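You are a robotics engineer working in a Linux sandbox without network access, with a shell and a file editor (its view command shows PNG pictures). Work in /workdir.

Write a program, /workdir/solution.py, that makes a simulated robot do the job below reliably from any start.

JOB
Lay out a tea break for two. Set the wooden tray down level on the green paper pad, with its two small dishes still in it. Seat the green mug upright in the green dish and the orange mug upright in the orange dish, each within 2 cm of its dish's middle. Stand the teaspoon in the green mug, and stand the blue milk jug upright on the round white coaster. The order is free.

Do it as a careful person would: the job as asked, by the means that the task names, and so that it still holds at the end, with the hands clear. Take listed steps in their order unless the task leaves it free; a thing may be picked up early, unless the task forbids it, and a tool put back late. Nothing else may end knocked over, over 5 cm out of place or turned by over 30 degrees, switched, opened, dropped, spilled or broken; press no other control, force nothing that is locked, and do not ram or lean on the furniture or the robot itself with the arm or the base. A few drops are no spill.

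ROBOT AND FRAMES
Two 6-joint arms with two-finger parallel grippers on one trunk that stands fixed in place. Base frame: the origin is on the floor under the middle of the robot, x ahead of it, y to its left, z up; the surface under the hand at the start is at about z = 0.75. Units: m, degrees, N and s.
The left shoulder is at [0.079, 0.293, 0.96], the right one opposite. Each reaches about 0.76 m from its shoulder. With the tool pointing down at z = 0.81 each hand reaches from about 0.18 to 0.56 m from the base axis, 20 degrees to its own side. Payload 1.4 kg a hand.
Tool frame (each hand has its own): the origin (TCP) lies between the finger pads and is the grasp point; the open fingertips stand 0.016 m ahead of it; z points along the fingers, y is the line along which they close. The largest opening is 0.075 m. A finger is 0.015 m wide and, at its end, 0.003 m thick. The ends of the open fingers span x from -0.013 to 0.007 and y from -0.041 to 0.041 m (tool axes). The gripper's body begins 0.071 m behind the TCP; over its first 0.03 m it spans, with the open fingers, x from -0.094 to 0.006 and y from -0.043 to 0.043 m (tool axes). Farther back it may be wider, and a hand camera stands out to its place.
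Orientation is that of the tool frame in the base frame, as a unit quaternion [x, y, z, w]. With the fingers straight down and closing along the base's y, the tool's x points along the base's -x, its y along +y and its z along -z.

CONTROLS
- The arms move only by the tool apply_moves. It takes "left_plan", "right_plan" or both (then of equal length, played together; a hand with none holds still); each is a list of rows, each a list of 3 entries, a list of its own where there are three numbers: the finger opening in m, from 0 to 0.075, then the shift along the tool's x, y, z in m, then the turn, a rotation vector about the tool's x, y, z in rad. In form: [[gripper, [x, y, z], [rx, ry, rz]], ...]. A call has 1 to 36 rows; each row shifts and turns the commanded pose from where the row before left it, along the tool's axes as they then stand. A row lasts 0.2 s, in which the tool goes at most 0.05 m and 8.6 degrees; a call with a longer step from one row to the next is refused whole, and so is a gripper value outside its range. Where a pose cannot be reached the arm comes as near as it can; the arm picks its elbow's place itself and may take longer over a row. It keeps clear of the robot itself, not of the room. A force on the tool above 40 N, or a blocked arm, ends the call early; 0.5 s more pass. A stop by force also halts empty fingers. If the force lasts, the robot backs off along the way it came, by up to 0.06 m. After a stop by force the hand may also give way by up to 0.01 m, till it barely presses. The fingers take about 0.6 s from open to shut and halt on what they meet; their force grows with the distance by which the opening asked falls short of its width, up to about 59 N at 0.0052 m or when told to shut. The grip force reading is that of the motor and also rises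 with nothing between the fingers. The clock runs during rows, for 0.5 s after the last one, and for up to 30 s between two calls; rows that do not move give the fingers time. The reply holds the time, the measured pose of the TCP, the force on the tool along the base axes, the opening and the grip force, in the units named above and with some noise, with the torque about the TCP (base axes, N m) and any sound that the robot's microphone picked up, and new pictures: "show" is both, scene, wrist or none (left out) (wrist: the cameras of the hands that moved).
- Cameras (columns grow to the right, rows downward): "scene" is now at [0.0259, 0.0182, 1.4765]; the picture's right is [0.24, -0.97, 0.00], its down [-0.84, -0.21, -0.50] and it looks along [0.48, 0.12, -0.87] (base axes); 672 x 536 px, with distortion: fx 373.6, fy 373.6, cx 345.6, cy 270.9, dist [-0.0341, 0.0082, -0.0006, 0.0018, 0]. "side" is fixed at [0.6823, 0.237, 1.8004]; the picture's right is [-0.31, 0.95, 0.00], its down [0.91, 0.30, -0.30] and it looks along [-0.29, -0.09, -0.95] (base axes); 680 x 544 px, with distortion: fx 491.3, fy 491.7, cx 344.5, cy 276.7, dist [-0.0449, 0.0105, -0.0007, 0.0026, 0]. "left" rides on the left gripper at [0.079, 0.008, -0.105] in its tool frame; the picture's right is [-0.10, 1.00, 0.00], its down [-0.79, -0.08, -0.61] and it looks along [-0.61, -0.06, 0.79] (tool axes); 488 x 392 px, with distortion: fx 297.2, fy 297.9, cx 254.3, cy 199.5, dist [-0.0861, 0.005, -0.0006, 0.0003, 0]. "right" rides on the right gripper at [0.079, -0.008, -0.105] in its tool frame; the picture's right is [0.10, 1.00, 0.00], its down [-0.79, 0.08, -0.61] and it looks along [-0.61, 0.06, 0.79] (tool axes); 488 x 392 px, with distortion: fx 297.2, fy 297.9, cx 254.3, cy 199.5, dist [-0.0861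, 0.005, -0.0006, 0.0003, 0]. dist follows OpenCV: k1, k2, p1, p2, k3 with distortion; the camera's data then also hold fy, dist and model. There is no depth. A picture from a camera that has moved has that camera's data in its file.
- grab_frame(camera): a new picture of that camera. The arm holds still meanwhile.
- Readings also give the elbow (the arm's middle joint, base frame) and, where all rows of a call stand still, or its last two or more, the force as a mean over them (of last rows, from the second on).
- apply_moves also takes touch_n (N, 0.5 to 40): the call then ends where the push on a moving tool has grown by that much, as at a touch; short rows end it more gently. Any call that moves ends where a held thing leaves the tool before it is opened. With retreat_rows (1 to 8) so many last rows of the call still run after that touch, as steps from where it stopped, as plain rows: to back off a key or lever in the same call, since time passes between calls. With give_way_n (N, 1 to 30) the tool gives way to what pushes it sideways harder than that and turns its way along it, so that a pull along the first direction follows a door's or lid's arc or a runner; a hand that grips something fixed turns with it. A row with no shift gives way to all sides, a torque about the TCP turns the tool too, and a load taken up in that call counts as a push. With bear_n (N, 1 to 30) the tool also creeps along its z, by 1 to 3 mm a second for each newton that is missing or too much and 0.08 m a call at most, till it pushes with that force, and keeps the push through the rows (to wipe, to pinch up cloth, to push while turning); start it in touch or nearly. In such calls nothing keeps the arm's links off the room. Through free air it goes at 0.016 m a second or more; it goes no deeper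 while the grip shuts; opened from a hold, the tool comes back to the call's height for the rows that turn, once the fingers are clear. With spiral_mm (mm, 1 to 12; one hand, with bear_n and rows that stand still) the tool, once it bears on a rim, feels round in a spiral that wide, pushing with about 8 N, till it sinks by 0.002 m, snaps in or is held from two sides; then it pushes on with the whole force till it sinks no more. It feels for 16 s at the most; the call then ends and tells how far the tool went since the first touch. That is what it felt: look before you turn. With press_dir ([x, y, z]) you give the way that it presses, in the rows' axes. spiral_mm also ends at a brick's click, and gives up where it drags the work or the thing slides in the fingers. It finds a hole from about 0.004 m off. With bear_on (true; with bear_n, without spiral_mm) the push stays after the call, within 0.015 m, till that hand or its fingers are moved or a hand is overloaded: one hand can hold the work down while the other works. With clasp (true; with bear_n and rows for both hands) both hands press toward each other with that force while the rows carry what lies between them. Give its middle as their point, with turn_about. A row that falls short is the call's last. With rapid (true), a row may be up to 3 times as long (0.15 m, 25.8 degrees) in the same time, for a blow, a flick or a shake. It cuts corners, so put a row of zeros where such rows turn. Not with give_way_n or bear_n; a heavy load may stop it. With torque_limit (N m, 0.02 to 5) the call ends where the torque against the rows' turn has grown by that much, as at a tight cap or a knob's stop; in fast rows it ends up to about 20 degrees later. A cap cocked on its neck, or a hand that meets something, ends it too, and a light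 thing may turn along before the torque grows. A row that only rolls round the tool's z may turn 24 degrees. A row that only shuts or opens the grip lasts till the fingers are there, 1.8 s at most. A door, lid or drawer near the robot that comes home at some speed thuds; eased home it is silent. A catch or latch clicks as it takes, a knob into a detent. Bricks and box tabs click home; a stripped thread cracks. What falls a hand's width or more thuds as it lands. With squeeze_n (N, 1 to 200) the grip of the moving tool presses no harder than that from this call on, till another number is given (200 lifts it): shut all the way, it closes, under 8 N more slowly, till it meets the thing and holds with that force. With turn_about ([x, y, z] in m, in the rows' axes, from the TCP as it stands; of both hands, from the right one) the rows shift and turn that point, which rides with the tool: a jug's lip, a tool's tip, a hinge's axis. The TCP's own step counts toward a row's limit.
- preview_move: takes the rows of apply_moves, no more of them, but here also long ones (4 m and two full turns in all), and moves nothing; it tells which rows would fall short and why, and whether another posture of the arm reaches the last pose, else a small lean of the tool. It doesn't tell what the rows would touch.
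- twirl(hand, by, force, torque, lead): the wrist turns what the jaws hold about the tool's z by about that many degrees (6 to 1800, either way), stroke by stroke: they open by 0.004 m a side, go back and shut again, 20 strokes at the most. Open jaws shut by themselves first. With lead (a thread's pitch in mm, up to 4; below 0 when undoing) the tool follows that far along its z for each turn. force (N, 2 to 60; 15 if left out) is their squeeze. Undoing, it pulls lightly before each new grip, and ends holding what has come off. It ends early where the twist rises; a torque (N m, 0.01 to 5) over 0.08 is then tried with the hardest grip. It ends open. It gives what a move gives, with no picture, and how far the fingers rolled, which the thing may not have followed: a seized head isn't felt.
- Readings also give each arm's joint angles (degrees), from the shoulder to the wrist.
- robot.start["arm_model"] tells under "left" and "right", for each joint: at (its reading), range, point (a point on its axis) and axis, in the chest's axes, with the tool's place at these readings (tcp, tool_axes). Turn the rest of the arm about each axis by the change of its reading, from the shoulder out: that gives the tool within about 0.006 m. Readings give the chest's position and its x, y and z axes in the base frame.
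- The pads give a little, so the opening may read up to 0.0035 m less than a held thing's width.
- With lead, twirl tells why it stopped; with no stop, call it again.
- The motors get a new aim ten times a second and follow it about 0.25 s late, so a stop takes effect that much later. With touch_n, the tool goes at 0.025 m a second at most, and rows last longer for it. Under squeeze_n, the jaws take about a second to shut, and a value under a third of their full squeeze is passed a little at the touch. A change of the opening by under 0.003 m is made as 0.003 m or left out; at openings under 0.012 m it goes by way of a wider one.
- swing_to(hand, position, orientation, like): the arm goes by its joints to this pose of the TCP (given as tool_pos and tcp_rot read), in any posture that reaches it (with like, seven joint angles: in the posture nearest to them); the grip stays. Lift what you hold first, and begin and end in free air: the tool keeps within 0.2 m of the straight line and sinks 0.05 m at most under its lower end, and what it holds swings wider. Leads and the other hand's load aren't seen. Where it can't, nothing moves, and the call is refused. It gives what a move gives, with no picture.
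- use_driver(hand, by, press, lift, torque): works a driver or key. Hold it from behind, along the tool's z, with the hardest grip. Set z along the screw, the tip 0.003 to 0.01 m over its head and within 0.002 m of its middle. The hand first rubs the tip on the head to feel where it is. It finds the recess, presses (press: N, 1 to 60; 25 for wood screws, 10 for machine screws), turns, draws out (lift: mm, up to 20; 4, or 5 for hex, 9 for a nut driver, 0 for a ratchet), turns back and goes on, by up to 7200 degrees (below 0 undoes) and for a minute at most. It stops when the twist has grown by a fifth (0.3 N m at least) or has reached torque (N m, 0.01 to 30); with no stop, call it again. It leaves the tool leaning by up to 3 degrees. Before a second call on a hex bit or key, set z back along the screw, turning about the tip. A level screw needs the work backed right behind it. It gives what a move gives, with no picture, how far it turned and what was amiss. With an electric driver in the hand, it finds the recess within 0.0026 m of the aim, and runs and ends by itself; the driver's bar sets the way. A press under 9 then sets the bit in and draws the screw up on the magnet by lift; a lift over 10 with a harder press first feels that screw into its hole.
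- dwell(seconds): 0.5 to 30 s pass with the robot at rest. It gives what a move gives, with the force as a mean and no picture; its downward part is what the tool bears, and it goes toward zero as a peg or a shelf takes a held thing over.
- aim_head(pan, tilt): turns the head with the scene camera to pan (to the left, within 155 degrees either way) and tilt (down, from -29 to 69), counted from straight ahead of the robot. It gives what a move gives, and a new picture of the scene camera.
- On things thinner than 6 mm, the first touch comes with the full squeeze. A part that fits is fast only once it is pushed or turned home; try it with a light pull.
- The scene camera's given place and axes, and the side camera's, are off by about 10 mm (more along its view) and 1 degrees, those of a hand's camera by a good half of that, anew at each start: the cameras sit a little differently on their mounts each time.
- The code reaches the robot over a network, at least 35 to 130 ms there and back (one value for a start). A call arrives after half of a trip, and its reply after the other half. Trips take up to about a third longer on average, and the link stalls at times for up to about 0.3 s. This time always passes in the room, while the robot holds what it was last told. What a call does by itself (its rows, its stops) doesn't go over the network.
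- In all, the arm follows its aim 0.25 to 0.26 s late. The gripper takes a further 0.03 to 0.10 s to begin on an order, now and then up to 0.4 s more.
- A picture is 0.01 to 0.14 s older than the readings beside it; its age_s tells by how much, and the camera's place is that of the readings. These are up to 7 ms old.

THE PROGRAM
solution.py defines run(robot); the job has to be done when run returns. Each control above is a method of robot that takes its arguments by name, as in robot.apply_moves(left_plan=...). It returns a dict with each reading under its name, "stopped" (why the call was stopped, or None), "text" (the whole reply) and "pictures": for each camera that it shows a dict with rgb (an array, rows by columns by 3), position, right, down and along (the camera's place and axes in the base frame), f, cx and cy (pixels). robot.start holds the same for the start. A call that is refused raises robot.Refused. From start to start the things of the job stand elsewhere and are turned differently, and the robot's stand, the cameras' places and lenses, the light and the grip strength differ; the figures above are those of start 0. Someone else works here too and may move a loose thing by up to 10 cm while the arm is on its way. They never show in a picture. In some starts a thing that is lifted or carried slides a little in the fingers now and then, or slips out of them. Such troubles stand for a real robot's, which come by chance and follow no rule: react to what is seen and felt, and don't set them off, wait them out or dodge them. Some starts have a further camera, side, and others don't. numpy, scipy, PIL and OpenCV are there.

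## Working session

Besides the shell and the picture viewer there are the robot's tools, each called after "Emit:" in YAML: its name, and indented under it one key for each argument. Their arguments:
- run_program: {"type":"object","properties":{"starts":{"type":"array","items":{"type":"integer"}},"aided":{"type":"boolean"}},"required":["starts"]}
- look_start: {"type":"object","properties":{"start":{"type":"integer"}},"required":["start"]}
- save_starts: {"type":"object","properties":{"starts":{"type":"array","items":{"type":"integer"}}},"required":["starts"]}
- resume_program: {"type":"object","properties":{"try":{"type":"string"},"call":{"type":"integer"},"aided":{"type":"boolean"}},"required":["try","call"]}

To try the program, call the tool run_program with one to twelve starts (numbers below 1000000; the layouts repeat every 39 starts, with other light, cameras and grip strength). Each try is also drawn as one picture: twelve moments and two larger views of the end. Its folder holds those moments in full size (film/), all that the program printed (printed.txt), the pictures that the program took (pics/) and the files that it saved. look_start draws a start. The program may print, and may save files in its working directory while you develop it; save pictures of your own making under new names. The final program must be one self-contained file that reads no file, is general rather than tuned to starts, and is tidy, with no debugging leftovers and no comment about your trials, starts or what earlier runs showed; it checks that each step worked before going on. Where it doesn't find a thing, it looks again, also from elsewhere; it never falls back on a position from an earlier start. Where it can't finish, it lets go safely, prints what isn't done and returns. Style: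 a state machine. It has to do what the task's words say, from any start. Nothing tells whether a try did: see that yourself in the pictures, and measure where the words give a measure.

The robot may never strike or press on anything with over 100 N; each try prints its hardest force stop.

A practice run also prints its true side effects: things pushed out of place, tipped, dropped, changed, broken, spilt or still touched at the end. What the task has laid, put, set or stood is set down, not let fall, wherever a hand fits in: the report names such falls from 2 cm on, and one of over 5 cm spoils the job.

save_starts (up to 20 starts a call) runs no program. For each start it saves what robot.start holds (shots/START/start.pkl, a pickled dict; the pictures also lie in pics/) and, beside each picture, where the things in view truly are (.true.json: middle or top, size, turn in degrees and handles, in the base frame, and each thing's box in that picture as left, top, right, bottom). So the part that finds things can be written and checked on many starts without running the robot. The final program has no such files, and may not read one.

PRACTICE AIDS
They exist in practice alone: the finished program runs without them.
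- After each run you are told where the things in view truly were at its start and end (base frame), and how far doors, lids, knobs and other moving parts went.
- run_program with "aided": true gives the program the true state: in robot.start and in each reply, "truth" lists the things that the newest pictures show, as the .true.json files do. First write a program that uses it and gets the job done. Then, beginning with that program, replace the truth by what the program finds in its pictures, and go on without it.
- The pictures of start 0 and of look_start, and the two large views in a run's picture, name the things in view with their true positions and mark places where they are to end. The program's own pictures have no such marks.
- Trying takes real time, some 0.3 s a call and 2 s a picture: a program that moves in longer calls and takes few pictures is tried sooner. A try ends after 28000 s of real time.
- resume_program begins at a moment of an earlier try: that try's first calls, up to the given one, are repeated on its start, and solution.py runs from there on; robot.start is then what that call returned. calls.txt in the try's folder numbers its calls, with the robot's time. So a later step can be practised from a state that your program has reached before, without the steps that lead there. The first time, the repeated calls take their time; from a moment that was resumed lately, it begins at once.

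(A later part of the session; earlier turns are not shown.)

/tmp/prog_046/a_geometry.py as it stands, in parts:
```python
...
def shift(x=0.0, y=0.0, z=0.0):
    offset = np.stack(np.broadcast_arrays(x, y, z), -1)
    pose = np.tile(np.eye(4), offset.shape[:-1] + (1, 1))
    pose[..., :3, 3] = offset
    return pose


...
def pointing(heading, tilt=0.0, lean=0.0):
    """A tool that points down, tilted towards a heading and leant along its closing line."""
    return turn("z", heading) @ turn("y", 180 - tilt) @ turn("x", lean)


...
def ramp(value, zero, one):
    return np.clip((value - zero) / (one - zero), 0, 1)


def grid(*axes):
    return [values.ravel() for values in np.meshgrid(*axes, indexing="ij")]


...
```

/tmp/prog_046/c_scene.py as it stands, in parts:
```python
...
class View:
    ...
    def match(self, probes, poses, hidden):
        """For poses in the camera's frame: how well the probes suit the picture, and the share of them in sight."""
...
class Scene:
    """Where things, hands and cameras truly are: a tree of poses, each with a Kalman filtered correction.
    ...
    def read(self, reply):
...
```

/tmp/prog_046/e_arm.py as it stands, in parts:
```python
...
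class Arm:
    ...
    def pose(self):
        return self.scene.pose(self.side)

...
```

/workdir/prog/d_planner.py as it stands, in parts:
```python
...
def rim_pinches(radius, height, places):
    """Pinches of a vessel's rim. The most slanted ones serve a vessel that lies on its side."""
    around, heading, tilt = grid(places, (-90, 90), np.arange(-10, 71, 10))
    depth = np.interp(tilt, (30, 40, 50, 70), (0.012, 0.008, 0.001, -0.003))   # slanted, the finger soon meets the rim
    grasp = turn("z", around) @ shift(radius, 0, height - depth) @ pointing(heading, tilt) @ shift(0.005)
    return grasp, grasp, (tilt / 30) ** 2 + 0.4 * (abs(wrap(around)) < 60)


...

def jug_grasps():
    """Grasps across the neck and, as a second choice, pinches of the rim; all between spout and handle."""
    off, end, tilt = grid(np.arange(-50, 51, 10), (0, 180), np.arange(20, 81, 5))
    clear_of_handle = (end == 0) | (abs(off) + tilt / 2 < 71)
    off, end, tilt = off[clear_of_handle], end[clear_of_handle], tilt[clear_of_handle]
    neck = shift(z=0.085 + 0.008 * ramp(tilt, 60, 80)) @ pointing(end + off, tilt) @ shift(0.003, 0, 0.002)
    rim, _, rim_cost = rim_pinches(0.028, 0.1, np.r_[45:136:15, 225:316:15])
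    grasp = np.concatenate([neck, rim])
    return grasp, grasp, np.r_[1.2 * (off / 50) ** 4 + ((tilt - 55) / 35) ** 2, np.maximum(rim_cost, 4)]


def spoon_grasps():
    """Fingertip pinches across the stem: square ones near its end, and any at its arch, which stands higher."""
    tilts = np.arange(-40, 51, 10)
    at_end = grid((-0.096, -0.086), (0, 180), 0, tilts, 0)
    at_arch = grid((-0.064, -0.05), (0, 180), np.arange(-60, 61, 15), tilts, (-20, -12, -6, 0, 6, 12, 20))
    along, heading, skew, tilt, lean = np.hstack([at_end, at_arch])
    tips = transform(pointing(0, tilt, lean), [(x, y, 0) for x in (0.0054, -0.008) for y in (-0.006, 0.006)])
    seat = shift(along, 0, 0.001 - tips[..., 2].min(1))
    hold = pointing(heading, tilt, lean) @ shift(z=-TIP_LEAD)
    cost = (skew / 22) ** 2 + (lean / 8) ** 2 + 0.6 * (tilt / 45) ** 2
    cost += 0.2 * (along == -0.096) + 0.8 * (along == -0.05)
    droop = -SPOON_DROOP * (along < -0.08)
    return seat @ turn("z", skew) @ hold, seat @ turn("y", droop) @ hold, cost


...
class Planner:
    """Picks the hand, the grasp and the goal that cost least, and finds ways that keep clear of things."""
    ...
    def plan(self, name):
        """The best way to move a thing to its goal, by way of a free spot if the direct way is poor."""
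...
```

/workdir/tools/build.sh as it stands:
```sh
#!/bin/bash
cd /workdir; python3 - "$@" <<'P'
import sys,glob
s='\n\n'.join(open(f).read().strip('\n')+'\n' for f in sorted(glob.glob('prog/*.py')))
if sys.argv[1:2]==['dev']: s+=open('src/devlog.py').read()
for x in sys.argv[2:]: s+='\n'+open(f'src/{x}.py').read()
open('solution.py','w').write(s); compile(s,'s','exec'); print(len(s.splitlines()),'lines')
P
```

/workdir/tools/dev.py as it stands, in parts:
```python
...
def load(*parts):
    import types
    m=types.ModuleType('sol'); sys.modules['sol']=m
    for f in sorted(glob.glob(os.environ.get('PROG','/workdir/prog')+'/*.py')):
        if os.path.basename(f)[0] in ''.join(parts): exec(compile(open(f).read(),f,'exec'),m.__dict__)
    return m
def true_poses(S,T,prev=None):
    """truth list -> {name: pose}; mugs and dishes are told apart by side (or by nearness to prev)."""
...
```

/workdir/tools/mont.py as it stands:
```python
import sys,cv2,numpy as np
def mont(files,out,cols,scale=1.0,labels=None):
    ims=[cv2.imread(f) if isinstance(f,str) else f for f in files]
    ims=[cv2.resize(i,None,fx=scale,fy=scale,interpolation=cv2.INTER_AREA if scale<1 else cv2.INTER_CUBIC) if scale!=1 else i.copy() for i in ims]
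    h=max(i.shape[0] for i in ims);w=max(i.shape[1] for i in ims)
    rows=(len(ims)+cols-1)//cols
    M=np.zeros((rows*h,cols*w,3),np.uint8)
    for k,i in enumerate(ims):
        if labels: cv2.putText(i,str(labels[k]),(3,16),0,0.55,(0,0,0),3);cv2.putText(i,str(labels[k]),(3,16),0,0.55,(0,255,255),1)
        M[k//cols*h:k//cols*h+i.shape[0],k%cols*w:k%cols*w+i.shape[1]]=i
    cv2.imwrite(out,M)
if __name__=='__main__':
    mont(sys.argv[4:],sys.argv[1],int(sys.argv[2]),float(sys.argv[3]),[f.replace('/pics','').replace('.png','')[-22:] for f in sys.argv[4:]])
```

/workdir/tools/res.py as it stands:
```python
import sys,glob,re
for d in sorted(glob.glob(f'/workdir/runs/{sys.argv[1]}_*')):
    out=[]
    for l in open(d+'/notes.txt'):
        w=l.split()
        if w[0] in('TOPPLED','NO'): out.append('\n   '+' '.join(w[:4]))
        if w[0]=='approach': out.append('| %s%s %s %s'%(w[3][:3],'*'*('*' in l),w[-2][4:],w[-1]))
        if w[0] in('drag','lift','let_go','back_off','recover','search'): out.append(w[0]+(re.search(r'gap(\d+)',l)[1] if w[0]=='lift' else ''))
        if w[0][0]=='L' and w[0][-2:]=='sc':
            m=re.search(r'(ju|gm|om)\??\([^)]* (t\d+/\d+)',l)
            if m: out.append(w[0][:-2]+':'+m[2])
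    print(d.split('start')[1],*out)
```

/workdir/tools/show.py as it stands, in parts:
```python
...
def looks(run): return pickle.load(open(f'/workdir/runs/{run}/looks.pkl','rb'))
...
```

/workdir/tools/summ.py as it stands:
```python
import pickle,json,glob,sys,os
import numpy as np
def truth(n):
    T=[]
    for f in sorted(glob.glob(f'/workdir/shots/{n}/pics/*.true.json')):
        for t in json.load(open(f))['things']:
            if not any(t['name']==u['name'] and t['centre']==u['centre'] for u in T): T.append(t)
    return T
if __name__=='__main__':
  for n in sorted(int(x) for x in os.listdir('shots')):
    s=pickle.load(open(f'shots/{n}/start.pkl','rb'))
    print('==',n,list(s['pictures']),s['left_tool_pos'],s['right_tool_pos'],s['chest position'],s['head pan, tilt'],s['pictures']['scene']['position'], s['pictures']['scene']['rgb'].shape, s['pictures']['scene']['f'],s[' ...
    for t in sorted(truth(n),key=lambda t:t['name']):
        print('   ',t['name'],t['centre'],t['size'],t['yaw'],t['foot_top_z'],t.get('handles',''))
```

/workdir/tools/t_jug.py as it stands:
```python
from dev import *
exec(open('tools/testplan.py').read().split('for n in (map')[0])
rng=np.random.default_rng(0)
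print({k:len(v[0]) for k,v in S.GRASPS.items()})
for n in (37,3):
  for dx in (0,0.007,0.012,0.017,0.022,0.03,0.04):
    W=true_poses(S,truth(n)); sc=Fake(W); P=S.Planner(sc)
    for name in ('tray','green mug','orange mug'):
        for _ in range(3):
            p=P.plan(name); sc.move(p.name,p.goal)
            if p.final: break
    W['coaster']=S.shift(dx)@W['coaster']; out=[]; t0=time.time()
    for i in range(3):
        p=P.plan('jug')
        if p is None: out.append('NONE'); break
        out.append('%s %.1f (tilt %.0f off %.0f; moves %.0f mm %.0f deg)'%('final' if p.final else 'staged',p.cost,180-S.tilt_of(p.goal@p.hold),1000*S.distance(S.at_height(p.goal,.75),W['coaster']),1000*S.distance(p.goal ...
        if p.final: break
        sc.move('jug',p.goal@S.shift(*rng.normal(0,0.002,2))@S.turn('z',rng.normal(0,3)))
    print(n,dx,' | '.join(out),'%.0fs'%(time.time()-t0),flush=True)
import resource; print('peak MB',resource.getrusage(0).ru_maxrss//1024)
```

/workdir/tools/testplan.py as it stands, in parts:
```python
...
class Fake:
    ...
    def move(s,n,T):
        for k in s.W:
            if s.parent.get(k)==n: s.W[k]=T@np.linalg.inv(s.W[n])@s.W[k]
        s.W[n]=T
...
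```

```bash
cd /workdir && cat > tools/t_coaster.py <<'P'
from dev import *
import pickle,re
S=load('abcd')
sys.modules['__main__'].__dict__.update({k:v for k,v in S.__dict__.items() if k[0]!='_' and k not in globals()})
for d in sorted(glob.glob('runs/04[345]_*')):
    n=int(d.split('start')[1])
    try: L=pickle.load(open(d+'/looks.pkl','rb'))
    except Exception as e: print(d,e); continue
    T=true_poses(S,truth(n%39))['coaster']
    calls=[(l.split()[0],int(l.split()[1][1:])) for l in open(d+'/notes.txt') if re.match(r'(approach|set_down) c\d+ t\d+ jug',l)]
    out=[]
    for kind,c in (calls[0],calls[-1]):
        look=[x for x in L if x['call']<=c][-1]; sc=S.Scene.__new__(S.Scene); sc.__dict__.update(look['after'])
        sl=sc.slot['coaster']; sd=np.sqrt(np.linalg.eigvalsh(sc.covariance[sl,sl][:2,:2])[-1])
        out.append('%s %s sd%.0f'%(kind[:3],np.round((sc.pose('coaster')-T)[:2,3]*1000).astype(int),sd*1000))
    print(n,n%39,np.round(T[:2,3],2),*out,flush=True); del L
P
OMP_NUM_THREADS=1 timeout 560 python3 tools/t_coaster.py 2>&1 | cut -c1-200
```

```text
1123 31 [0.66 0.3 ] app [12 -5] sd3 set [10 -5] sd2
1124 32 [0.66 0.2 ] app [  2 -12] sd3 set [  8 -16] sd2
1125 33 [ 0.72 -0.  ] app [-2  9] sd3 set [-1  8] sd3
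1126 34 [ 0.75 -0.4 ] app [-12  -3] sd4 set [-13  -3] sd4
1127 35 [0.73 0.08] app [ 6 11] sd4 set [ 3 14] sd3
1128 36 [0.64 0.21] app [-2 -3] sd3 set [ 4 -7] sd3
1129 37 [0.82 0.21] app [1 3] sd3 set [1 3] sd3
1130 38 [0.68 0.35] app [-7 10] sd3 set [-7  8] sd3
1131 0 [0.72 0.3 ] app [-2  9] sd3 set [ 0 10] sd3
1132 1 [0.75 0.3 ] app [-1  5] sd3 set [0 7] sd3
1133 2 [0.75 0.21] app [-16  14] sd3 set [-15  14] sd3
1134 3 [0.83 0.27] app [11  6] sd3 set [11  8] sd3
1124 32 [0.66 0.2 ] app [  3 -14] sd3 set [  9 -19] sd2
1135 4 [0.72 0.14] app [  4 -12] sd3 set [  5 -14] sd3
1136 5 [0.78 0.41] app [-4 -8] sd3 set [-6 -7] sd3
1137 6 [0.76 0.42] app [-5 -9] sd3 set [-6 -8] sd4
1138 7 [0.78 0.27] app [12 -6] sd3 set [12 -6] sd3
1139 8 [0.7  0.25] app [ 9 -1] sd2 set [8 0] sd3
1140 9 [ 0.79 -0.35] app [ 4 -6] sd4 set [ 3 -6] sd4
1141 10 [0.63 0.2 ] app [  2 -17] sd2 set [  3 -18] sd2
1142 11 [0.66 0.46] app [0 4] sd3 set [0 4] sd3
1143 12 [0.67 0.2 ] app [-5 -4] sd4 set [-7 -1] sd3
1144 13 [0.65 0.44] app [ 3 -2] sd3 set [ 1 -6] sd3
1145 14 [0.75 0.27] app [10 -2] sd3 set [6 0] sd3
1146 15 [0.61 0.17] app [11 -9] sd2 set [ 13 -10] sd2
1147 16 [0.74 0.3 ] app [ 0 -9] sd3 set [-3 -7] sd3
1148 17 [0.72 0.4 ] app [-8  6] sd3 set [-9  8] sd3
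1149 18 [0.7  0.19] app [  0 -13] sd3 set [  2 -16] sd2
1150 19 [0.71 0.4 ] app [ 7 -4] sd3 set [ 5 -3] sd3
1151 20 [0.7  0.18] app [  8 -19] sd3 set [  8 -18] sd3
1152 21 [0.73 0.24] app [-3 10] sd3 set [-1 10] sd3
1153 22 [0.69 0.28] app [-12   5] sd2 set [-12   5] sd3
1154 23 [0.71 0.08] app [ 8 11] sd2 set [ 6 10] sd3
1155 24 [ 0.65 -0.01] app [11 -5] sd3 set [ 7 -2] sd3
1156 25 [0.73 0.16] app [ 2 -4] sd3 set [ 3 -5] sd3
1157 26 [0.77 0.12] app [-5  5] sd2 set [-5  5] sd3
```

```bash
cd /workdir && python3 - <<'P'
p='prog/d_planner.py'; s=open(p).read()
a=s[s.index('def jug_grasps():'):s.index('def spoon_grasps():')]
b='''def jug_grasps():
    """Grasps across the neck and, as a second choice, pinches of the rim; all between spout and handle.

    As a last resort, a level hand gains some reach by taking the neck nearer to its fingertips.
    """
    off, end, tilt, gain = options = grid(np.arange(-50, 51, 10), (0, 180), np.arange(20, 81, 5), (0, 0.008))
    clear_of_handle = (end == 0) | (abs(off) + tilt / 2 < 71)
    off, end, tilt, gain = np.array(options)[:, clear_of_handle & ((gain == 0) | (tilt > 70))]
    neck = shift(z=0.085 + 0.008 * ramp(tilt, 60, 80)) @ pointing(end + off, tilt) @ shift(0.003, 0, 0.002 - gain)
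    rim, _, rim_cost = rim_pinches(0.028, 0.1, np.r_[45:136:15, 225:316:15])
    grasp = np.concatenate([neck, rim])
    return grasp, grasp, np.r_[1.2 * (off / 50) ** 4 + ((tilt - 55) / 35) ** 2 + 400 * gain, np.maximum(rim_cost, 4)]


'''
open(p,'w').write(s.replace(a,b))
P
cat > tools/t_margin.py <<'P'
from dev import *
exec(open('tools/testplan.py').read().split('for n in (map')[0])
for d in eval(sys.argv[1]):
  for n in range(39):
    W={k:S.shift(*d)@v for k,v in true_poses(S,truth(n)).items()}; sc=Fake(W); P=S.Planner(sc); out=[]; bad=False
    for name in ('tray','green mug','orange mug','jug','spoon'):
        for k in range(5):
            p=P.plan(name)
            if p is None: out.append(name+' NONE'); bad=True; break
            out.append('%s%s %.1f'%(p.name[:3],'' if p.final else '~' if p.drags else '*',p.cost)); sc.move(p.name,p.goal)
            if p.final: break
        else: bad=True
    if bad: print(d,n,' | '.join(out),flush=True)
  print('done',d,flush=True)
P
OMP_NUM_THREADS=1 python3 tools/t_jug.py 2>&1 | cut -c1-200
(OMP_NUM_THREADS=1 timeout 500 python3 tools/t_margin.py "[(0.015,0),(0,0.015),(0.025,0)]" > /tmp/m_a.txt 2>&1 &  OMP_NUM_THREADS=1 timeout 500 python3 tools/t_margin.py "[(-0.015,0),(0,-0.015),(-0.025,0)]" > /tmp/m_b.txt 2>&1; wait); cut -c1-220 /tmp/m_a.txt /tmp/m_b.txt
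```

```text
{'tray': 984, 'green mug': 342, 'orange mug': 342, 'jug': 550, 'spoon': 2560}
37 0 final 6.6 (tilt 80 off 12; moves 244 mm -36 deg) 2s
37 0.007 final 8.6 (tilt 80 off 18; moves 245 mm -36 deg) 2s
37 0.012 final 10.2 (tilt 80 off 12; moves 256 mm -36 deg) 2s
37 0.017 final 11.8 (tilt 80 off 18; moves 255 mm -36 deg) 2s
37 0.022 NONE 1s
37 0.03 NONE 1s
37 0.04 NONE 1s
3 0 final 7.2 (tilt 80 off 12; moves 203 mm -8 deg) 2s
3 0.007 final 9.2 (tilt 80 off 12; moves 208 mm -8 deg) 1s
3 0.012 final 10.1 (tilt 80 off 18; moves 208 mm -8 deg) 1s
3 0.017 final 11.8 (tilt 80 off 18; moves 212 mm -8 deg) 1s
3 0.022 NONE 1s
3 0.03 NONE 1s
3 0.04 NONE 1s
peak MB 332
done (0.015, 0)
done (0, 0.015)
(0.025, 0) 3 tra 5.5 | gre 0.5 | ora 0.4 | jug NONE | spo 1.1
(0.025, 0) 37 tra 4.6 | gre 0.4 | ora 0.3 | jug NONE | spo 0.8
done (0.025, 0)
done (-0.015, 0)
done (0, -0.015)
done (-0.025, 0)
```

```bash
cd /workdir && tools/build.sh dev && sed -i 's/\*\* 2 + 400 \* gain/** 2 - 200 * gain/' solution.py && grep -c -- "- 200 \* gain" solution.py && python3 -c "print([n%39 for n in (2026,2065,2031,2070)])"
```

```text
2196 lines
1
[37, 37, 3, 3]
```

Emit:
run_program:
  starts: [2026,2065,2031,2070]

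```text
start 2026: the program ran to its end; ended at 429 s after 188 calls; force stops 0; side effects: none; picture: runs/047_start2026/film.png
truly, at the start (base frame, m): finished work tray middle [0.65, -0.002, 0.765], turned -90.0 degrees; paper pad middle [0.404, -0.08, 0.753], turned 0.0 degrees; mug middle [0.346, 0.28, 0.797], turned -90.0 degrees; clay trinket dish middle [0.635, 0.042, 0.764], turned -90.0 degrees; mug middle [0.387, -0.375, 0.797], turned -90.0 degrees; clay trinket dish middle [0.665, -0.046, 0.764], turned -90.0 degrees; teaspoon middle [0.538, -0.37, 0.757], turned -8.0 degrees; milk jug middle [0.585, 0.2, 0.8], turned 30.0 degrees; coaster blank middle [0.824, 0.209, 0.752], turned -92.0 degrees
truly, at the end (base frame, m): finished work tray middle [0.405, -0.08, 0.772], turned -90.0 degrees; paper pad middle [0.404, -0.08, 0.753], turned 0.0 degrees; mug middle [0.412, -0.026, 0.827], turned 24.0 degrees; clay trinket dish middle [0.399, -0.033, 0.771], turned -90.0 degrees; mug middle [0.432, -0.125, 0.827], turned 2.0 degrees; clay trinket dish middle [0.418, -0.124, 0.771], turned -92.0 degrees; teaspoon middle [0.411, -0.048, 0.851], turned 144.0 degrees; milk jug middle [0.833, 0.197, 0.805], turned -30.0 degrees; coaster blank middle [0.824, 0.209, 0.752], turned -92.0 degrees
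tries {'tray': 2, 'green mug': 1, 'orange mug': 1, 'jug': 3, 'spoon': 1} stops 2 t 428.5

start 2065: the program ran to its end; ended at 362 s after 169 calls; force stops 0; side effects: none; picture: runs/047_start2065/film.png
truly, at the start (base frame, m): finished work tray middle [0.65, -0.002, 0.765], turned -90.0 degrees; paper pad middle [0.404, -0.08, 0.753], turned 0.0 degrees; mug middle [0.346, 0.28, 0.797], turned -90.0 degrees; clay trinket dish middle [0.635, 0.042, 0.764], turned -90.0 degrees; mug middle [0.387, -0.375, 0.797], turned -90.0 degrees; clay trinket dish middle [0.665, -0.046, 0.764], turned -90.0 degrees; teaspoon middle [0.538, -0.37, 0.757], turned -8.0 degrees; milk jug middle [0.585, 0.2, 0.8], turned 30.0 degrees; coaster blank middle [0.824, 0.209, 0.752], turned -92.0 degrees
truly, at the end (base frame, m): finished work tray middle [0.406, -0.08, 0.772], turned -89.0 degrees; paper pad middle [0.404, -0.08, 0.753], turned 0.0 degrees; mug middle [0.402, -0.025, 0.827], turned 31.0 degrees; clay trinket dish middle [0.389, -0.036, 0.771], turned -89.0 degrees; mug middle [0.433, -0.119, 0.827], turned 25.0 degrees; clay trinket dish middle [0.421, -0.123, 0.771], turned -89.0 degrees; teaspoon middle [0.401, -0.047, 0.85], turned 140.0 degrees; milk jug middle [0.832, 0.209, 0.805], turned -6.0 degrees; coaster blank middle [0.824, 0.209, 0.752], turned -92.0 degrees
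tries {'tray': 1, 'green mug': 1, 'orange mug': 2, 'jug': 1, 'spoon': 1} stops 0 t 361.9

start 2031: the program ran to its end; ended at 327 s after 148 calls; force stops 0; side effects: none; picture: runs/047_start2031/film.png
truly, at the start (base frame, m): finished work tray middle [0.711, 0.0, 0.765], turned -90.0 degrees; paper pad middle [0.448, -0.005, 0.753], turned 166.0 degrees; mug middle [0.495, 0.354, 0.797], turned -90.0 degrees; clay trinket dish middle [0.696, 0.044, 0.764], turned -90.0 degrees; mug middle [0.436, -0.403, 0.797], turned -90.0 degrees; clay trinket dish middle [0.726, -0.044, 0.764], turned -90.0 degrees; teaspoon middle [0.584, -0.265, 0.757], turned -13.0 degrees; milk jug middle [0.632, 0.373, 0.8], turned -142.0 degrees; coaster blank middle [0.827, 0.272, 0.752], turned -100.0 degrees
truly, at the end (base frame, m): finished work tray middle [0.445, -0.004, 0.772], turned -104.0 degrees; paper pad middle [0.448, -0.005, 0.753], turned 166.0 degrees; mug middle [0.432, 0.044, 0.827], turned 179.0 degrees; clay trinket dish middle [0.441, 0.043, 0.771], turned -104.0 degrees; mug middle [0.464, -0.054, 0.827], turned -2.0 degrees; clay trinket dish middle [0.449, -0.05, 0.771], turned -104.0 degrees; teaspoon middle [0.463, 0.028, 0.85], turned 135.0 degrees; milk jug middle [0.809, 0.265, 0.805], turned -149.0 degrees; coaster blank middle [0.827, 0.272, 0.752], turned -100.0 degrees
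tries {'tray': 1, 'green mug': 1, 'orange mug': 1, 'jug': 1, 'spoon': 1} stops 0 t 326.7

start 2070: the program ran to its end; ended at 316 s after 141 calls; force stops 0; side effects: none; picture: runs/047_start2070/film.png
truly, at the start (base frame, m): finished work tray middle [0.711, 0.0, 0.765], turned -90.0 degrees; paper pad middle [0.448, -0.005, 0.753], turned 166.0 degrees; mug middle [0.495, 0.354, 0.797], turned -90.0 degrees; clay trinket dish middle [0.696, 0.044, 0.764], turned -90.0 degrees; mug middle [0.436, -0.403, 0.797], turned -90.0 degrees; clay trinket dish middle [0.726, -0.044, 0.764], turned -90.0 degrees; teaspoon middle [0.584, -0.265, 0.757], turned -13.0 degrees; milk jug middle [0.632, 0.373, 0.8], turned -142.0 degrees; coaster blank middle [0.827, 0.272, 0.752], turned -100.0 degrees
truly, at the end (base frame, m): finished work tray middle [0.447, -0.003, 0.772], turned -104.0 degrees; paper pad middle [0.448, -0.005, 0.753], turned 166.0 degrees; mug middle [0.433, 0.045, 0.827], turned -178.0 degrees; clay trinket dish middle [0.443, 0.044, 0.771], turned -104.0 degrees; mug middle [0.464, -0.054, 0.827], turned -10.0 degrees; clay trinket dish middle [0.451, -0.049, 0.771], turned -104.0 degrees; teaspoon middle [0.456, 0.033, 0.846], turned 155.0 degrees; milk jug middle [0.806, 0.265, 0.805], turned -149.0 degrees; coaster blank middle [0.827, 0.272, 0.752], turned -100.0 degrees
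tries {'tray': 1, 'green mug': 1, 'orange mug': 1, 'jug': 1, 'spoon': 1} stops 0 t 316.3
```

```bash
cd /workdir && OMP_NUM_THREADS=1 python3 tools/res.py 047; grep -h -B1 -A1 STOPPED runs/047_*/notes.txt | cut -c1-150; grep "jug" runs/047_start2026/notes.txt | grep -v "^  L" | cut -c1-120; python3 tools/measure.py <<'E'
2026|.405 -.08 .772 -90|.404 -.08 0|.412 -.026 .827 24|.399 -.033|.432 -.125 .827 2|.418 -.124|.411 -.048 .851|.833 .197 .805 -30|.824 .209
2065|.406 -.08 .772 -89|.404 -.08 0|.402 -.025 .827 31|.389 -.036|.433 -.119 .827 25|.421 -.123|.401 -.047 .85|.832 .209 .805 -6|.824 .209
2031|.445 -.004 .772 -104|.448 -.005 166|.432 .044 .827 179|.441 .043|.464 -.054 .827 -2|.449 -.05|.463 .028 .85|.809 .265 .805 -149|.827 .272
2070|.447 -.003 .772 -104|.448 -.005 166|.433 .045 .827 -178|.443 .044|.464 -.054 .827 -10|.451 -.049|.456 .033 .846|.806 .265 .805 -149|.827 .272
E
```

```text
2026 | tra 2.9 tilt45 lift5 recover back_off | tra 1.1 tilt25 lift5 let_go | gre 0.4 tilt0 lift7 let_go | ora 0.2 tilt9 lift7 let_go | jug 3.3 tilt75 back_off | jug 3.8 tilt74 lift61 recover back_off | jug 4.5 tilt75 lift61 let_go | spo 0.8 tilt29 lift8 let_go
2031 | tra 4.7 tilt45 lift5 let_go | gre 0.4 tilt10 lift7 let_go | ora 0.3 tilt10 lift7 let_go | jug 4.3 tilt80 lift60 let_go | spo 1.1 tilt20 lift7 let_go
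2065 | tra 2.3 tilt44 lift5 let_go | gre 0.3 tilt0 lift7 let_go | ora 0.3 tilt9 lift6 let_go | ora 0.3 tilt10 lift6 let_go | jug 2.4 tilt75 lift61 let_go | spo 0.8 tilt30 lift8 let_go
2070 | tra 4.8 tilt45 lift5 let_go | gre 0.4 tilt10 lift7 let_go | ora 0.4 tilt9 lift6 let_go | jug 4.1 tilt80 lift61 let_go | spo 1.1 tilt19 lift8 let_go
carry c21 t57 tray r [571 -26 807] gap5.4
   STOPPED 22 stopped in row 8 (right hand): the held thing left the tool; the comma
recover c22 t60 tray r [520 -40 831] gap0.0
--
lift c124 t275 jug l [602 221 840] gap61.5 off[0 0 0 0 0 0]
   STOPPED 125 stopped in row 8 (left hand): the held thing left the tool; the comman
recover c125 t277 jug l [606 219 877] gap0.0
approach c108 t240 jug l [ 251  518 1023] gap27.5 cost3.3 tilt75
back_off c112 t248 jug l [534 174 850] gap75.1 off[ -2   0 -34   0   0   0]
approach c117 t259 jug l [ 248  520 1018] gap75.1 cost3.8 tilt74
grasp c121 t269 jug l [568 215 851] gap75.1 off[ -2   0 -36   0   0   1]
lift c124 t275 jug l [602 221 840] gap61.5 off[0 0 0 0 0 0]
recover c125 t277 jug l [606 219 877] gap0.0
back_off c125 t277 jug l [606 219 877] gap0.0 off[-35   1 -13   0  -2  -1]
approach c130 t289 jug l [ 249  519 1019] gap75.1 cost4.5 tilt75
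grasp c134 t302 jug l [574 192 857] gap75.1 off[ -8  -1 -37   0   0   0]
lift c137 t308 jug l [595 217 840] gap61.2 off[0 0 0 0 0 0]
carry c139 t310 jug l [595 216 864] gap61.2
set_down c146 t327 jug l [805 208 873] gap61.2
let_go c153 t347 jug l [807 208 847] gap61.2 off[ 6 -1  2]
2026 OK  tray 0.1 (edge room 2.0)  green mid 1.5 axis 0.4  orange mid 1.4 axis 0.5  spoon 2.2 z0.851  jug 0.8
2065 OK  tray 0.2 (edge room 1.7)  green mid 1.7 axis 0.3  orange mid 1.3 axis 0.6  spoon 1.9 z0.85  jug 1.1
2031 OK  tray 0.3 (edge room 1.8)  green mid 0.9 axis 1.0  orange mid 1.6 axis 0.5  spoon 2.0 z0.85  jug 0.3
2070 OK  tray 0.2 (edge room 2.0)  green mid 1.0 axis 0.9  orange mid 1.4 axis 0.6  spoon 1.3 z0.846  jug 0.6
```

```bash
cd /workdir && tools/build.sh && awk 'length>120' solution.py; python3 /tmp/cmp/unused.py; diff /tmp/solution_046.py solution.py; grep -c "harness\|pickle\|truth" solution.py; cp solution.py /tmp/solution_048.py
```

```text
2122 lines
unused run
1266,1267c1266,1270
<     """Grasps across the neck and, as a second choice, pinches of the rim; all between spout and handle."""
<     off, end, tilt = grid(np.arange(-50, 51, 10), (0, 180), np.arange(20, 81, 5))
---
>     """Grasps across the neck and, as a second choice, pinches of the rim; all between spout and handle.
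> 
>     As a last resort, a level hand gains some reach by taking the neck nearer to its fingertips.
>     """
>     off, end, tilt, gain = options = grid(np.arange(-50, 51, 10), (0, 180), np.arange(20, 81, 5), (0, 0.008))
1269,1270c1272,1273
<     off, end, tilt = off[clear_of_handle], end[clear_of_handle], tilt[clear_of_handle]
<     neck = shift(z=0.085 + 0.008 * ramp(tilt, 60, 80)) @ pointing(end + off, tilt) @ shift(0.003, 0, 0.002)
---
>     off, end, tilt, gain = np.array(options)[:, clear_of_handle & ((gain == 0) | (tilt > 70))]
>     neck = shift(z=0.085 + 0.008 * ramp(tilt, 60, 80)) @ pointing(end + off, tilt) @ shift(0.003, 0, 0.002 - gain)
1273c1276
<     return grasp, grasp, np.r_[1.2 * (off / 50) ** 4 + ((tilt - 55) / 35) ** 2, np.maximum(rim_cost, 4)]
---
>     return grasp, grasp, np.r_[1.2 * (off / 50) ** 4 + ((tilt - 55) / 35) ** 2 + 400 * gain, np.maximum(rim_cost, 4)]
1510c1513
<             short = [i for i in np.argsort(taking)[:90] if np.isfinite(taking[i])]
---
>             short = [i for i in np.argsort(taking)[:90 if name == "tray" else 400] if np.isfinite(taking[i])]
0
```

Emit:
run_program:
  starts: [1170,1171,1172,1173,1174,1175,1176,1177,1178,1179,1180,1181]
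  aided: false

```text
start 1170: the program ran to its end; ended at 294 s after 136 calls; force stops 0; side effects: none; picture: runs/048_start1170/film.png
truly, at the start (base frame, m): finished work tray middle [0.65, 0.05, 0.765], turned -90.0 degrees; paper pad middle [0.423, 0.06, 0.753], turned -90.0 degrees; mug middle [0.429, 0.388, 0.797], turned -90.0 degrees; clay trinket dish middle [0.635, 0.094, 0.764], turned -90.0 degrees; mug middle [0.356, -0.135, 0.797], turned -90.0 degrees; clay trinket dish middle [0.665, 0.006, 0.764], turned -90.0 degrees; teaspoon middle [0.53, -0.13, 0.757], turned -45.0 degrees; milk jug middle [0.587, 0.527, 0.8], turned 33.0 degrees; coaster blank middle [0.725, 0.304, 0.752], turned 23.0 degrees
truly, at the end (base frame, m): finished work tray middle [0.426, 0.058, 0.772], turned -90.0 degrees; paper pad middle [0.423, 0.06, 0.753], turned -90.0 degrees; mug middle [0.399, 0.102, 0.827], turned -171.0 degrees; clay trinket dish middle [0.41, 0.102, 0.771], turned -90.0 degrees; mug middle [0.433, 0.007, 0.827], turned -149.0 degrees; clay trinket dish middle [0.44, 0.014, 0.771], turned -90.0 degrees; teaspoon middle [0.426, 0.118, 0.848], turned -120.0 degrees; milk jug middle [0.744, 0.309, 0.805], turned 19.0 degrees; coaster blank middle [0.725, 0.304, 0.752], turned 23.0 degrees

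start 1171: the program ran to its end; ended at 352 s after 156 calls; force stops 0; side effects: none; picture: runs/048_start1171/film.png
truly, at the start (base frame, m): finished work tray middle [0.65, 0.037, 0.765], turned -90.0 degrees; paper pad middle [0.423, 0.047, 0.753], turned -90.0 degrees; mug middle [0.444, 0.311, 0.797], turned -90.0 degrees; clay trinket dish middle [0.635, 0.081, 0.764], turned -90.0 degrees; mug middle [0.459, -0.18, 0.797], turned -90.0 degrees; clay trinket dish middle [0.665, -0.007, 0.764], turned -90.0 degrees; teaspoon middle [0.643, -0.321, 0.757], turned 30.0 degrees; milk jug middle [0.543, 0.481, 0.8], turned -115.0 degrees; coaster blank middle [0.751, 0.295, 0.752], turned -167.0 degrees
truly, at the end (base frame, m): finished work tray middle [0.424, 0.045, 0.772], turned -89.0 degrees; paper pad middle [0.421, 0.047, 0.753], turned -90.0 degrees; mug middle [0.397, 0.088, 0.827], turned -170.0 degrees; clay trinket dish middle [0.408, 0.088, 0.771], turned -89.0 degrees; mug middle [0.431, -0.008, 0.827], turned -151.0 degrees; clay trinket dish middle [0.439, 0.001, 0.771], turned -89.0 degrees; teaspoon middle [0.392, 0.092, 0.852], turned 6.0 degrees; milk jug middle [0.734, 0.289, 0.805], turned -171.0 degrees; coaster blank middle [0.751, 0.295, 0.752], turned -167.0 degrees

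start 1172: the program ran to its end; ended at 286 s after 138 calls; force stops 0; side effects: none; picture: runs/048_start1172/film.png
truly, at the start (base frame, m): finished work tray middle [0.6, -0.036, 0.765], turned -90.0 degrees; paper pad middle [0.342, -0.007, 0.753], turned -96.0 degrees; mug middle [0.493, 0.213, 0.797], turned -90.0 degrees; clay trinket dish middle [0.585, 0.008, 0.764], turned -90.0 degrees; mug middle [0.377, -0.436, 0.797], turned -90.0 degrees; clay trinket dish middle [0.615, -0.08, 0.764], turned -90.0 degrees; teaspoon middle [0.562, -0.309, 0.757], turned 139.0 degrees; milk jug middle [0.473, 0.392, 0.8], turned -131.0 degrees; coaster blank middle [0.749, 0.213, 0.752], turned -178.0 degrees
truly, at the end (base frame, m): finished work tray middle [0.342, -0.009, 0.772], turned -95.0 degrees; paper pad middle [0.342, -0.007, 0.753], turned -96.0 degrees; mug middle [0.32, 0.038, 0.827], turned -178.0 degrees; clay trinket dish middle [0.331, 0.036, 0.771], turned -95.0 degrees; mug middle [0.367, -0.055, 0.827], turned 7.0 degrees; clay trinket dish middle [0.353, -0.054, 0.771], turned -95.0 degrees; teaspoon middle [0.354, 0.051, 0.85], turned -148.0 degrees; milk jug middle [0.739, 0.216, 0.805], turned 161.0 degrees; coaster blank middle [0.749, 0.213, 0.752], turned -178.0 degrees

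start 1173: the program ran to its end; ended at 404 s after 175 calls; force stops 0; side effects: none; picture: runs/048_start1173/film.png
truly, at the start (base frame, m): finished work tray middle [0.711, 0.0, 0.765], turned -90.0 degrees; paper pad middle [0.448, -0.005, 0.753], turned 166.0 degrees; mug middle [0.495, 0.354, 0.797], turned -90.0 degrees; clay trinket dish middle [0.696, 0.044, 0.764], turned -90.0 degrees; mug middle [0.436, -0.403, 0.797], turned -90.0 degrees; clay trinket dish middle [0.726, -0.044, 0.764], turned -90.0 degrees; teaspoon middle [0.584, -0.265, 0.757], turned -13.0 degrees; milk jug middle [0.632, 0.373, 0.8], turned -142.0 degrees; coaster blank middle [0.827, 0.272, 0.752], turned -100.0 degrees
truly, at the end (base frame, m): finished work tray middle [0.452, -0.009, 0.772], turned -107.0 degrees; paper pad middle [0.448, -0.005, 0.753], turned 166.0 degrees; mug middle [0.44, 0.041, 0.827], turned 171.0 degrees; clay trinket dish middle [0.45, 0.038, 0.771], turned -106.0 degrees; mug middle [0.467, -0.059, 0.827], turned -9.0 degrees; clay trinket dish middle [0.453, -0.055, 0.771], turned -107.0 degrees; teaspoon middle [0.471, 0.028, 0.848], turned 149.0 degrees; milk jug middle [0.803, 0.264, 0.805], turned -149.0 degrees; coaster blank middle [0.827, 0.272, 0.752], turned -100.0 degrees

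start 1174: the program ran to its end; ended at 307 s after 152 calls; force stops 0; side effects: none; picture: runs/048_start1174/film.png
truly, at the start (base frame, m): finished work tray middle [0.6, -0.166, 0.765], turned -90.0 degrees; paper pad middle [0.351, -0.187, 0.753], turned 3.0 degrees; mug middle [0.426, 0.071, 0.797], turned -90.0 degrees; clay trinket dish middle [0.585, -0.122, 0.764], turned -90.0 degrees; mug middle [0.316, -0.523, 0.797], turned -90.0 degrees; clay trinket dish middle [0.615, -0.21, 0.764], turned -90.0 degrees; teaspoon middle [0.554, -0.324, 0.757], turned 4.0 degrees; milk jug middle [0.436, 0.26, 0.8], turned -118.0 degrees; coaster blank middle [0.715, 0.141, 0.752], turned -18.0 degrees
truly, at the end (base frame, m): finished work tray middle [0.353, -0.185, 0.772], turned -86.0 degrees; paper pad middle [0.351, -0.187, 0.753], turned 3.0 degrees; mug middle [0.322, -0.142, 0.827], turned -170.0 degrees; clay trinket dish middle [0.335, -0.143, 0.771], turned -86.0 degrees; mug middle [0.384, -0.227, 0.827], turned 7.0 degrees; clay trinket dish middle [0.37, -0.229, 0.771], turned -86.0 degrees; teaspoon middle [0.361, -0.149, 0.852], turned 165.0 degrees; milk jug middle [0.7, 0.14, 0.805], turned 175.0 degrees; coaster blank middle [0.715, 0.141, 0.752], turned -18.0 degrees

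start 1175: the program ran to its end; ended at 404 s after 187 calls; force stops 0; side effects: none; picture: runs/048_start1175/film.png
truly, at the start (base frame, m): finished work tray middle [0.684, 0.0, 0.765], turned -90.0 degrees; paper pad middle [0.457, 0.01, 0.753], turned -90.0 degrees; mug middle [0.348, 0.198, 0.797], turned -90.0 degrees; clay trinket dish middle [0.669, 0.044, 0.764], turned -90.0 degrees; mug middle [0.52, -0.17, 0.797], turned -90.0 degrees; clay trinket dish middle [0.699, -0.044, 0.764], turned -90.0 degrees; teaspoon middle [0.666, -0.306, 0.757], turned 178.0 degrees; milk jug middle [0.471, 0.364, 0.8], turned 41.0 degrees; coaster blank middle [0.776, 0.414, 0.752], turned 2.0 degrees
truly, at the end (base frame, m): finished work tray middle [0.451, 0.008, 0.772], turned -91.0 degrees; paper pad middle [0.45, 0.009, 0.753], turned -90.0 degrees; mug middle [0.447, 0.059, 0.827], turned 25.0 degrees; clay trinket dish middle [0.437, 0.052, 0.771], turned -91.0 degrees; mug middle [0.457, -0.045, 0.827], turned -160.0 degrees; clay trinket dish middle [0.464, -0.037, 0.771], turned -91.0 degrees; teaspoon middle [0.452, 0.06, 0.851], turned -161.0 degrees; milk jug middle [0.795, 0.418, 0.805], turned 0.0 degrees; coaster blank middle [0.776, 0.414, 0.752], turned 2.0 degrees

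start 1176: the program ran to its end; ended at 392 s after 186 calls; force stops 0; side effects: none; picture: runs/048_start1176/film.png
truly, at the start (base frame, m): finished work tray middle [0.65, 0.168, 0.765], turned -90.0 degrees; paper pad middle [0.391, 0.205, 0.753], turned 99.0 degrees; mug middle [0.385, 0.43, 0.797], turned -90.0 degrees; clay trinket dish middle [0.635, 0.212, 0.764], turned -90.0 degrees; mug middle [0.357, -0.102, 0.797], turned -90.0 degrees; clay trinket dish middle [0.665, 0.124, 0.764], turned -90.0 degrees; teaspoon middle [0.613, -0.16, 0.757], turned 156.0 degrees; milk jug middle [0.563, 0.556, 0.8], turned 82.0 degrees; coaster blank middle [0.759, 0.425, 0.752], turned -82.0 degrees
truly, at the end (base frame, m): finished work tray middle [0.391, 0.201, 0.772], turned -81.0 degrees; paper pad middle [0.391, 0.205, 0.753], turned 99.0 degrees; mug middle [0.361, 0.24, 0.827], turned -157.0 degrees; clay trinket dish middle [0.37, 0.24, 0.771], turned -82.0 degrees; mug middle [0.426, 0.16, 0.827], turned 13.0 degrees; clay trinket dish middle [0.413, 0.16, 0.771], turned -82.0 degrees; teaspoon middle [0.395, 0.262, 0.852], turned -141.0 degrees; milk jug middle [0.78, 0.433, 0.805], turned 29.0 degrees; coaster blank middle [0.759, 0.425, 0.752], turned -82.0 degrees

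start 1177: the program ran to its end; ended at 357 s after 165 calls; force stops 0; side effects: none; picture: runs/048_start1177/film.png
truly, at the start (base frame, m): finished work tray middle [0.68, 0.0, 0.765], turned -90.0 degrees; paper pad middle [0.442, -0.001, 0.753], turned 176.0 degrees; mug middle [0.487, 0.342, 0.797], turned -90.0 degrees; clay trinket dish middle [0.665, 0.044, 0.764], turned -90.0 degrees; mug middle [0.488, -0.258, 0.797], turned -90.0 degrees; clay trinket dish middle [0.695, -0.044, 0.764], turned -90.0 degrees; teaspoon middle [0.644, -0.222, 0.757], turned -164.0 degrees; milk jug middle [0.616, 0.314, 0.8], turned 87.0 degrees; coaster blank middle [0.78, 0.267, 0.752], turned -24.0 degrees
truly, at the end (base frame, m): finished work tray middle [0.445, -0.001, 0.772], turned -94.0 degrees; paper pad middle [0.442, -0.001, 0.753], turned 175.0 degrees; mug middle [0.42, 0.045, 0.827], turned -174.0 degrees; clay trinket dish middle [0.431, 0.044, 0.771], turned -94.0 degrees; mug middle [0.468, -0.047, 0.827], turned 3.0 degrees; clay trinket dish middle [0.454, -0.046, 0.771], turned -94.0 degrees; teaspoon middle [0.457, 0.051, 0.849], turned -171.0 degrees; milk jug middle [0.787, 0.274, 0.805], turned 26.0 degrees; coaster blank middle [0.78, 0.267, 0.752], turned -24.0 degrees

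start 1178: the program ran to its end; ended at 370 s after 163 calls; force stops 0; side effects: none; picture: runs/048_start1178/film.png
truly, at the start (base frame, m): finished work tray middle [0.6, 0.071, 0.765], turned -90.0 degrees; paper pad middle [0.353, 0.073, 0.753], turned 163.0 degrees; mug middle [0.457, 0.328, 0.797], turned -90.0 degrees; clay trinket dish middle [0.585, 0.115, 0.764], turned -90.0 degrees; mug middle [0.443, -0.318, 0.797], turned -90.0 degrees; clay trinket dish middle [0.615, 0.027, 0.764], turned -90.0 degrees; teaspoon middle [0.615, -0.263, 0.757], turned -117.0 degrees; milk jug middle [0.489, 0.532, 0.8], turned 67.0 degrees; coaster blank middle [0.7, 0.247, 0.752], turned 83.0 degrees
truly, at the end (base frame, m): finished work tray middle [0.356, 0.071, 0.772], turned -107.0 degrees; paper pad middle [0.353, 0.073, 0.753], turned 163.0 degrees; mug middle [0.344, 0.121, 0.827], turned 174.0 degrees; clay trinket dish middle [0.354, 0.118, 0.771], turned -107.0 degrees; mug middle [0.369, 0.022, 0.827], turned -7.0 degrees; clay trinket dish middle [0.357, 0.025, 0.771], turned -107.0 degrees; teaspoon middle [0.378, 0.135, 0.851], turned -137.0 degrees; milk jug middle [0.72, 0.239, 0.805], turned -23.0 degrees; coaster blank middle [0.7, 0.247, 0.752], turned 83.0 degrees

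start 1179: the program ran to its end; ended at 297 s after 138 calls; force stops 0; side effects: none; picture: runs/048_start1179/film.png
truly, at the start (base frame, m): finished work tray middle [0.508, -0.412, 0.765], turned -135.0 degrees; paper pad middle [0.354, -0.244, 0.753], turned -135.0 degrees; mug middle [0.506, -0.008, 0.797], turned -135.0 degrees; clay trinket dish middle [0.528, -0.37, 0.764], turned -135.0 degrees; mug middle [0.233, -0.378, 0.797], turned -135.0 degrees; clay trinket dish middle [0.487, -0.453, 0.764], turned -135.0 degrees; teaspoon middle [0.254, -0.549, 0.757], turned 54.0 degrees; milk jug middle [0.641, -0.155, 0.8], turned -1.0 degrees; coaster blank middle [0.793, -0.353, 0.752], turned -160.0 degrees
truly, at the end (base frame, m): finished work tray middle [0.353, -0.244, 0.772], turned -135.0 degrees; paper pad middle [0.351, -0.241, 0.753], turned -135.0 degrees; mug middle [0.367, -0.194, 0.827], turned 142.0 degrees; clay trinket dish middle [0.374, -0.203, 0.771], turned -135.0 degrees; mug middle [0.322, -0.283, 0.827], turned 155.0 degrees; clay trinket dish middle [0.332, -0.285, 0.771], turned -135.0 degrees; teaspoon middle [0.398, -0.219, 0.851], turned 137.0 degrees; milk jug middle [0.809, -0.351, 0.805], turned 6.0 degrees; coaster blank middle [0.793, -0.353, 0.752], turned -160.0 degrees

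start 1180: the program ran to its end; ended at 364 s after 175 calls; force stops 0; side effects: none; picture: runs/048_start1180/film.png
truly, at the start (base frame, m): finished work tray middle [0.72, -0.05, 0.765], turned -90.0 degrees; paper pad middle [0.399, -0.057, 0.753], turned 22.0 degrees; mug middle [0.495, 0.339, 0.797], turned -90.0 degrees; clay trinket dish middle [0.705, -0.006, 0.764], turned -90.0 degrees; mug middle [0.438, -0.331, 0.797], turned -90.0 degrees; clay trinket dish middle [0.735, -0.094, 0.764], turned -90.0 degrees; teaspoon middle [0.642, -0.398, 0.757], turned -48.0 degrees; milk jug middle [0.668, 0.386, 0.8], turned 57.0 degrees; coaster blank middle [0.626, 0.201, 0.752], turned 70.0 degrees
truly, at the end (base frame, m): finished work tray middle [0.41, -0.049, 0.772], turned -66.0 degrees; paper pad middle [0.399, -0.057, 0.753], turned 22.0 degrees; mug middle [0.368, -0.019, 0.827], turned -140.0 degrees; clay trinket dish middle [0.378, -0.015, 0.771], turned -66.0 degrees; mug middle [0.453, -0.077, 0.827], turned 34.0 degrees; clay trinket dish middle [0.441, -0.083, 0.771], turned -65.0 degrees; teaspoon middle [0.407, -0.017, 0.854], turned 172.0 degrees; milk jug middle [0.643, 0.203, 0.805], turned 8.0 degrees; coaster blank middle [0.626, 0.201, 0.752], turned 70.0 degrees

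start 1181: the program ran to its end; ended at 417 s after 195 calls; force stops 0; side effects: none; picture: runs/048_start1181/film.png
truly, at the start (base frame, m): finished work tray middle [0.55, 0.292, 0.765], turned -90.0 degrees; paper pad middle [0.323, 0.302, 0.753], turned -90.0 degrees; mug middle [0.2, 0.562, 0.797], turned -90.0 degrees; clay trinket dish middle [0.535, 0.336, 0.764], turned -90.0 degrees; mug middle [0.262, 0.125, 0.797], turned -90.0 degrees; clay trinket dish middle [0.565, 0.248, 0.764], turned -90.0 degrees; teaspoon middle [0.619, 0.014, 0.757], turned -154.0 degrees; milk jug middle [0.462, 0.552, 0.8], turned 124.0 degrees; coaster blank middle [0.663, 0.456, 0.752], turned 5.0 degrees
truly, at the end (base frame, m): finished work tray middle [0.324, 0.301, 0.772], turned -91.0 degrees; paper pad middle [0.323, 0.302, 0.753], turned -90.0 degrees; mug middle [0.297, 0.346, 0.827], turned -170.0 degrees; clay trinket dish middle [0.31, 0.344, 0.771], turned -91.0 degrees; mug middle [0.329, 0.251, 0.827], turned -160.0 degrees; clay trinket dish middle [0.338, 0.257, 0.771], turned -91.0 degrees; teaspoon middle [0.33, 0.332, 0.851], turned 143.0 degrees; milk jug middle [0.682, 0.466, 0.805], turned 36.0 degrees; coaster blank middle [0.663, 0.456, 0.752], turned 5.0 degrees
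```

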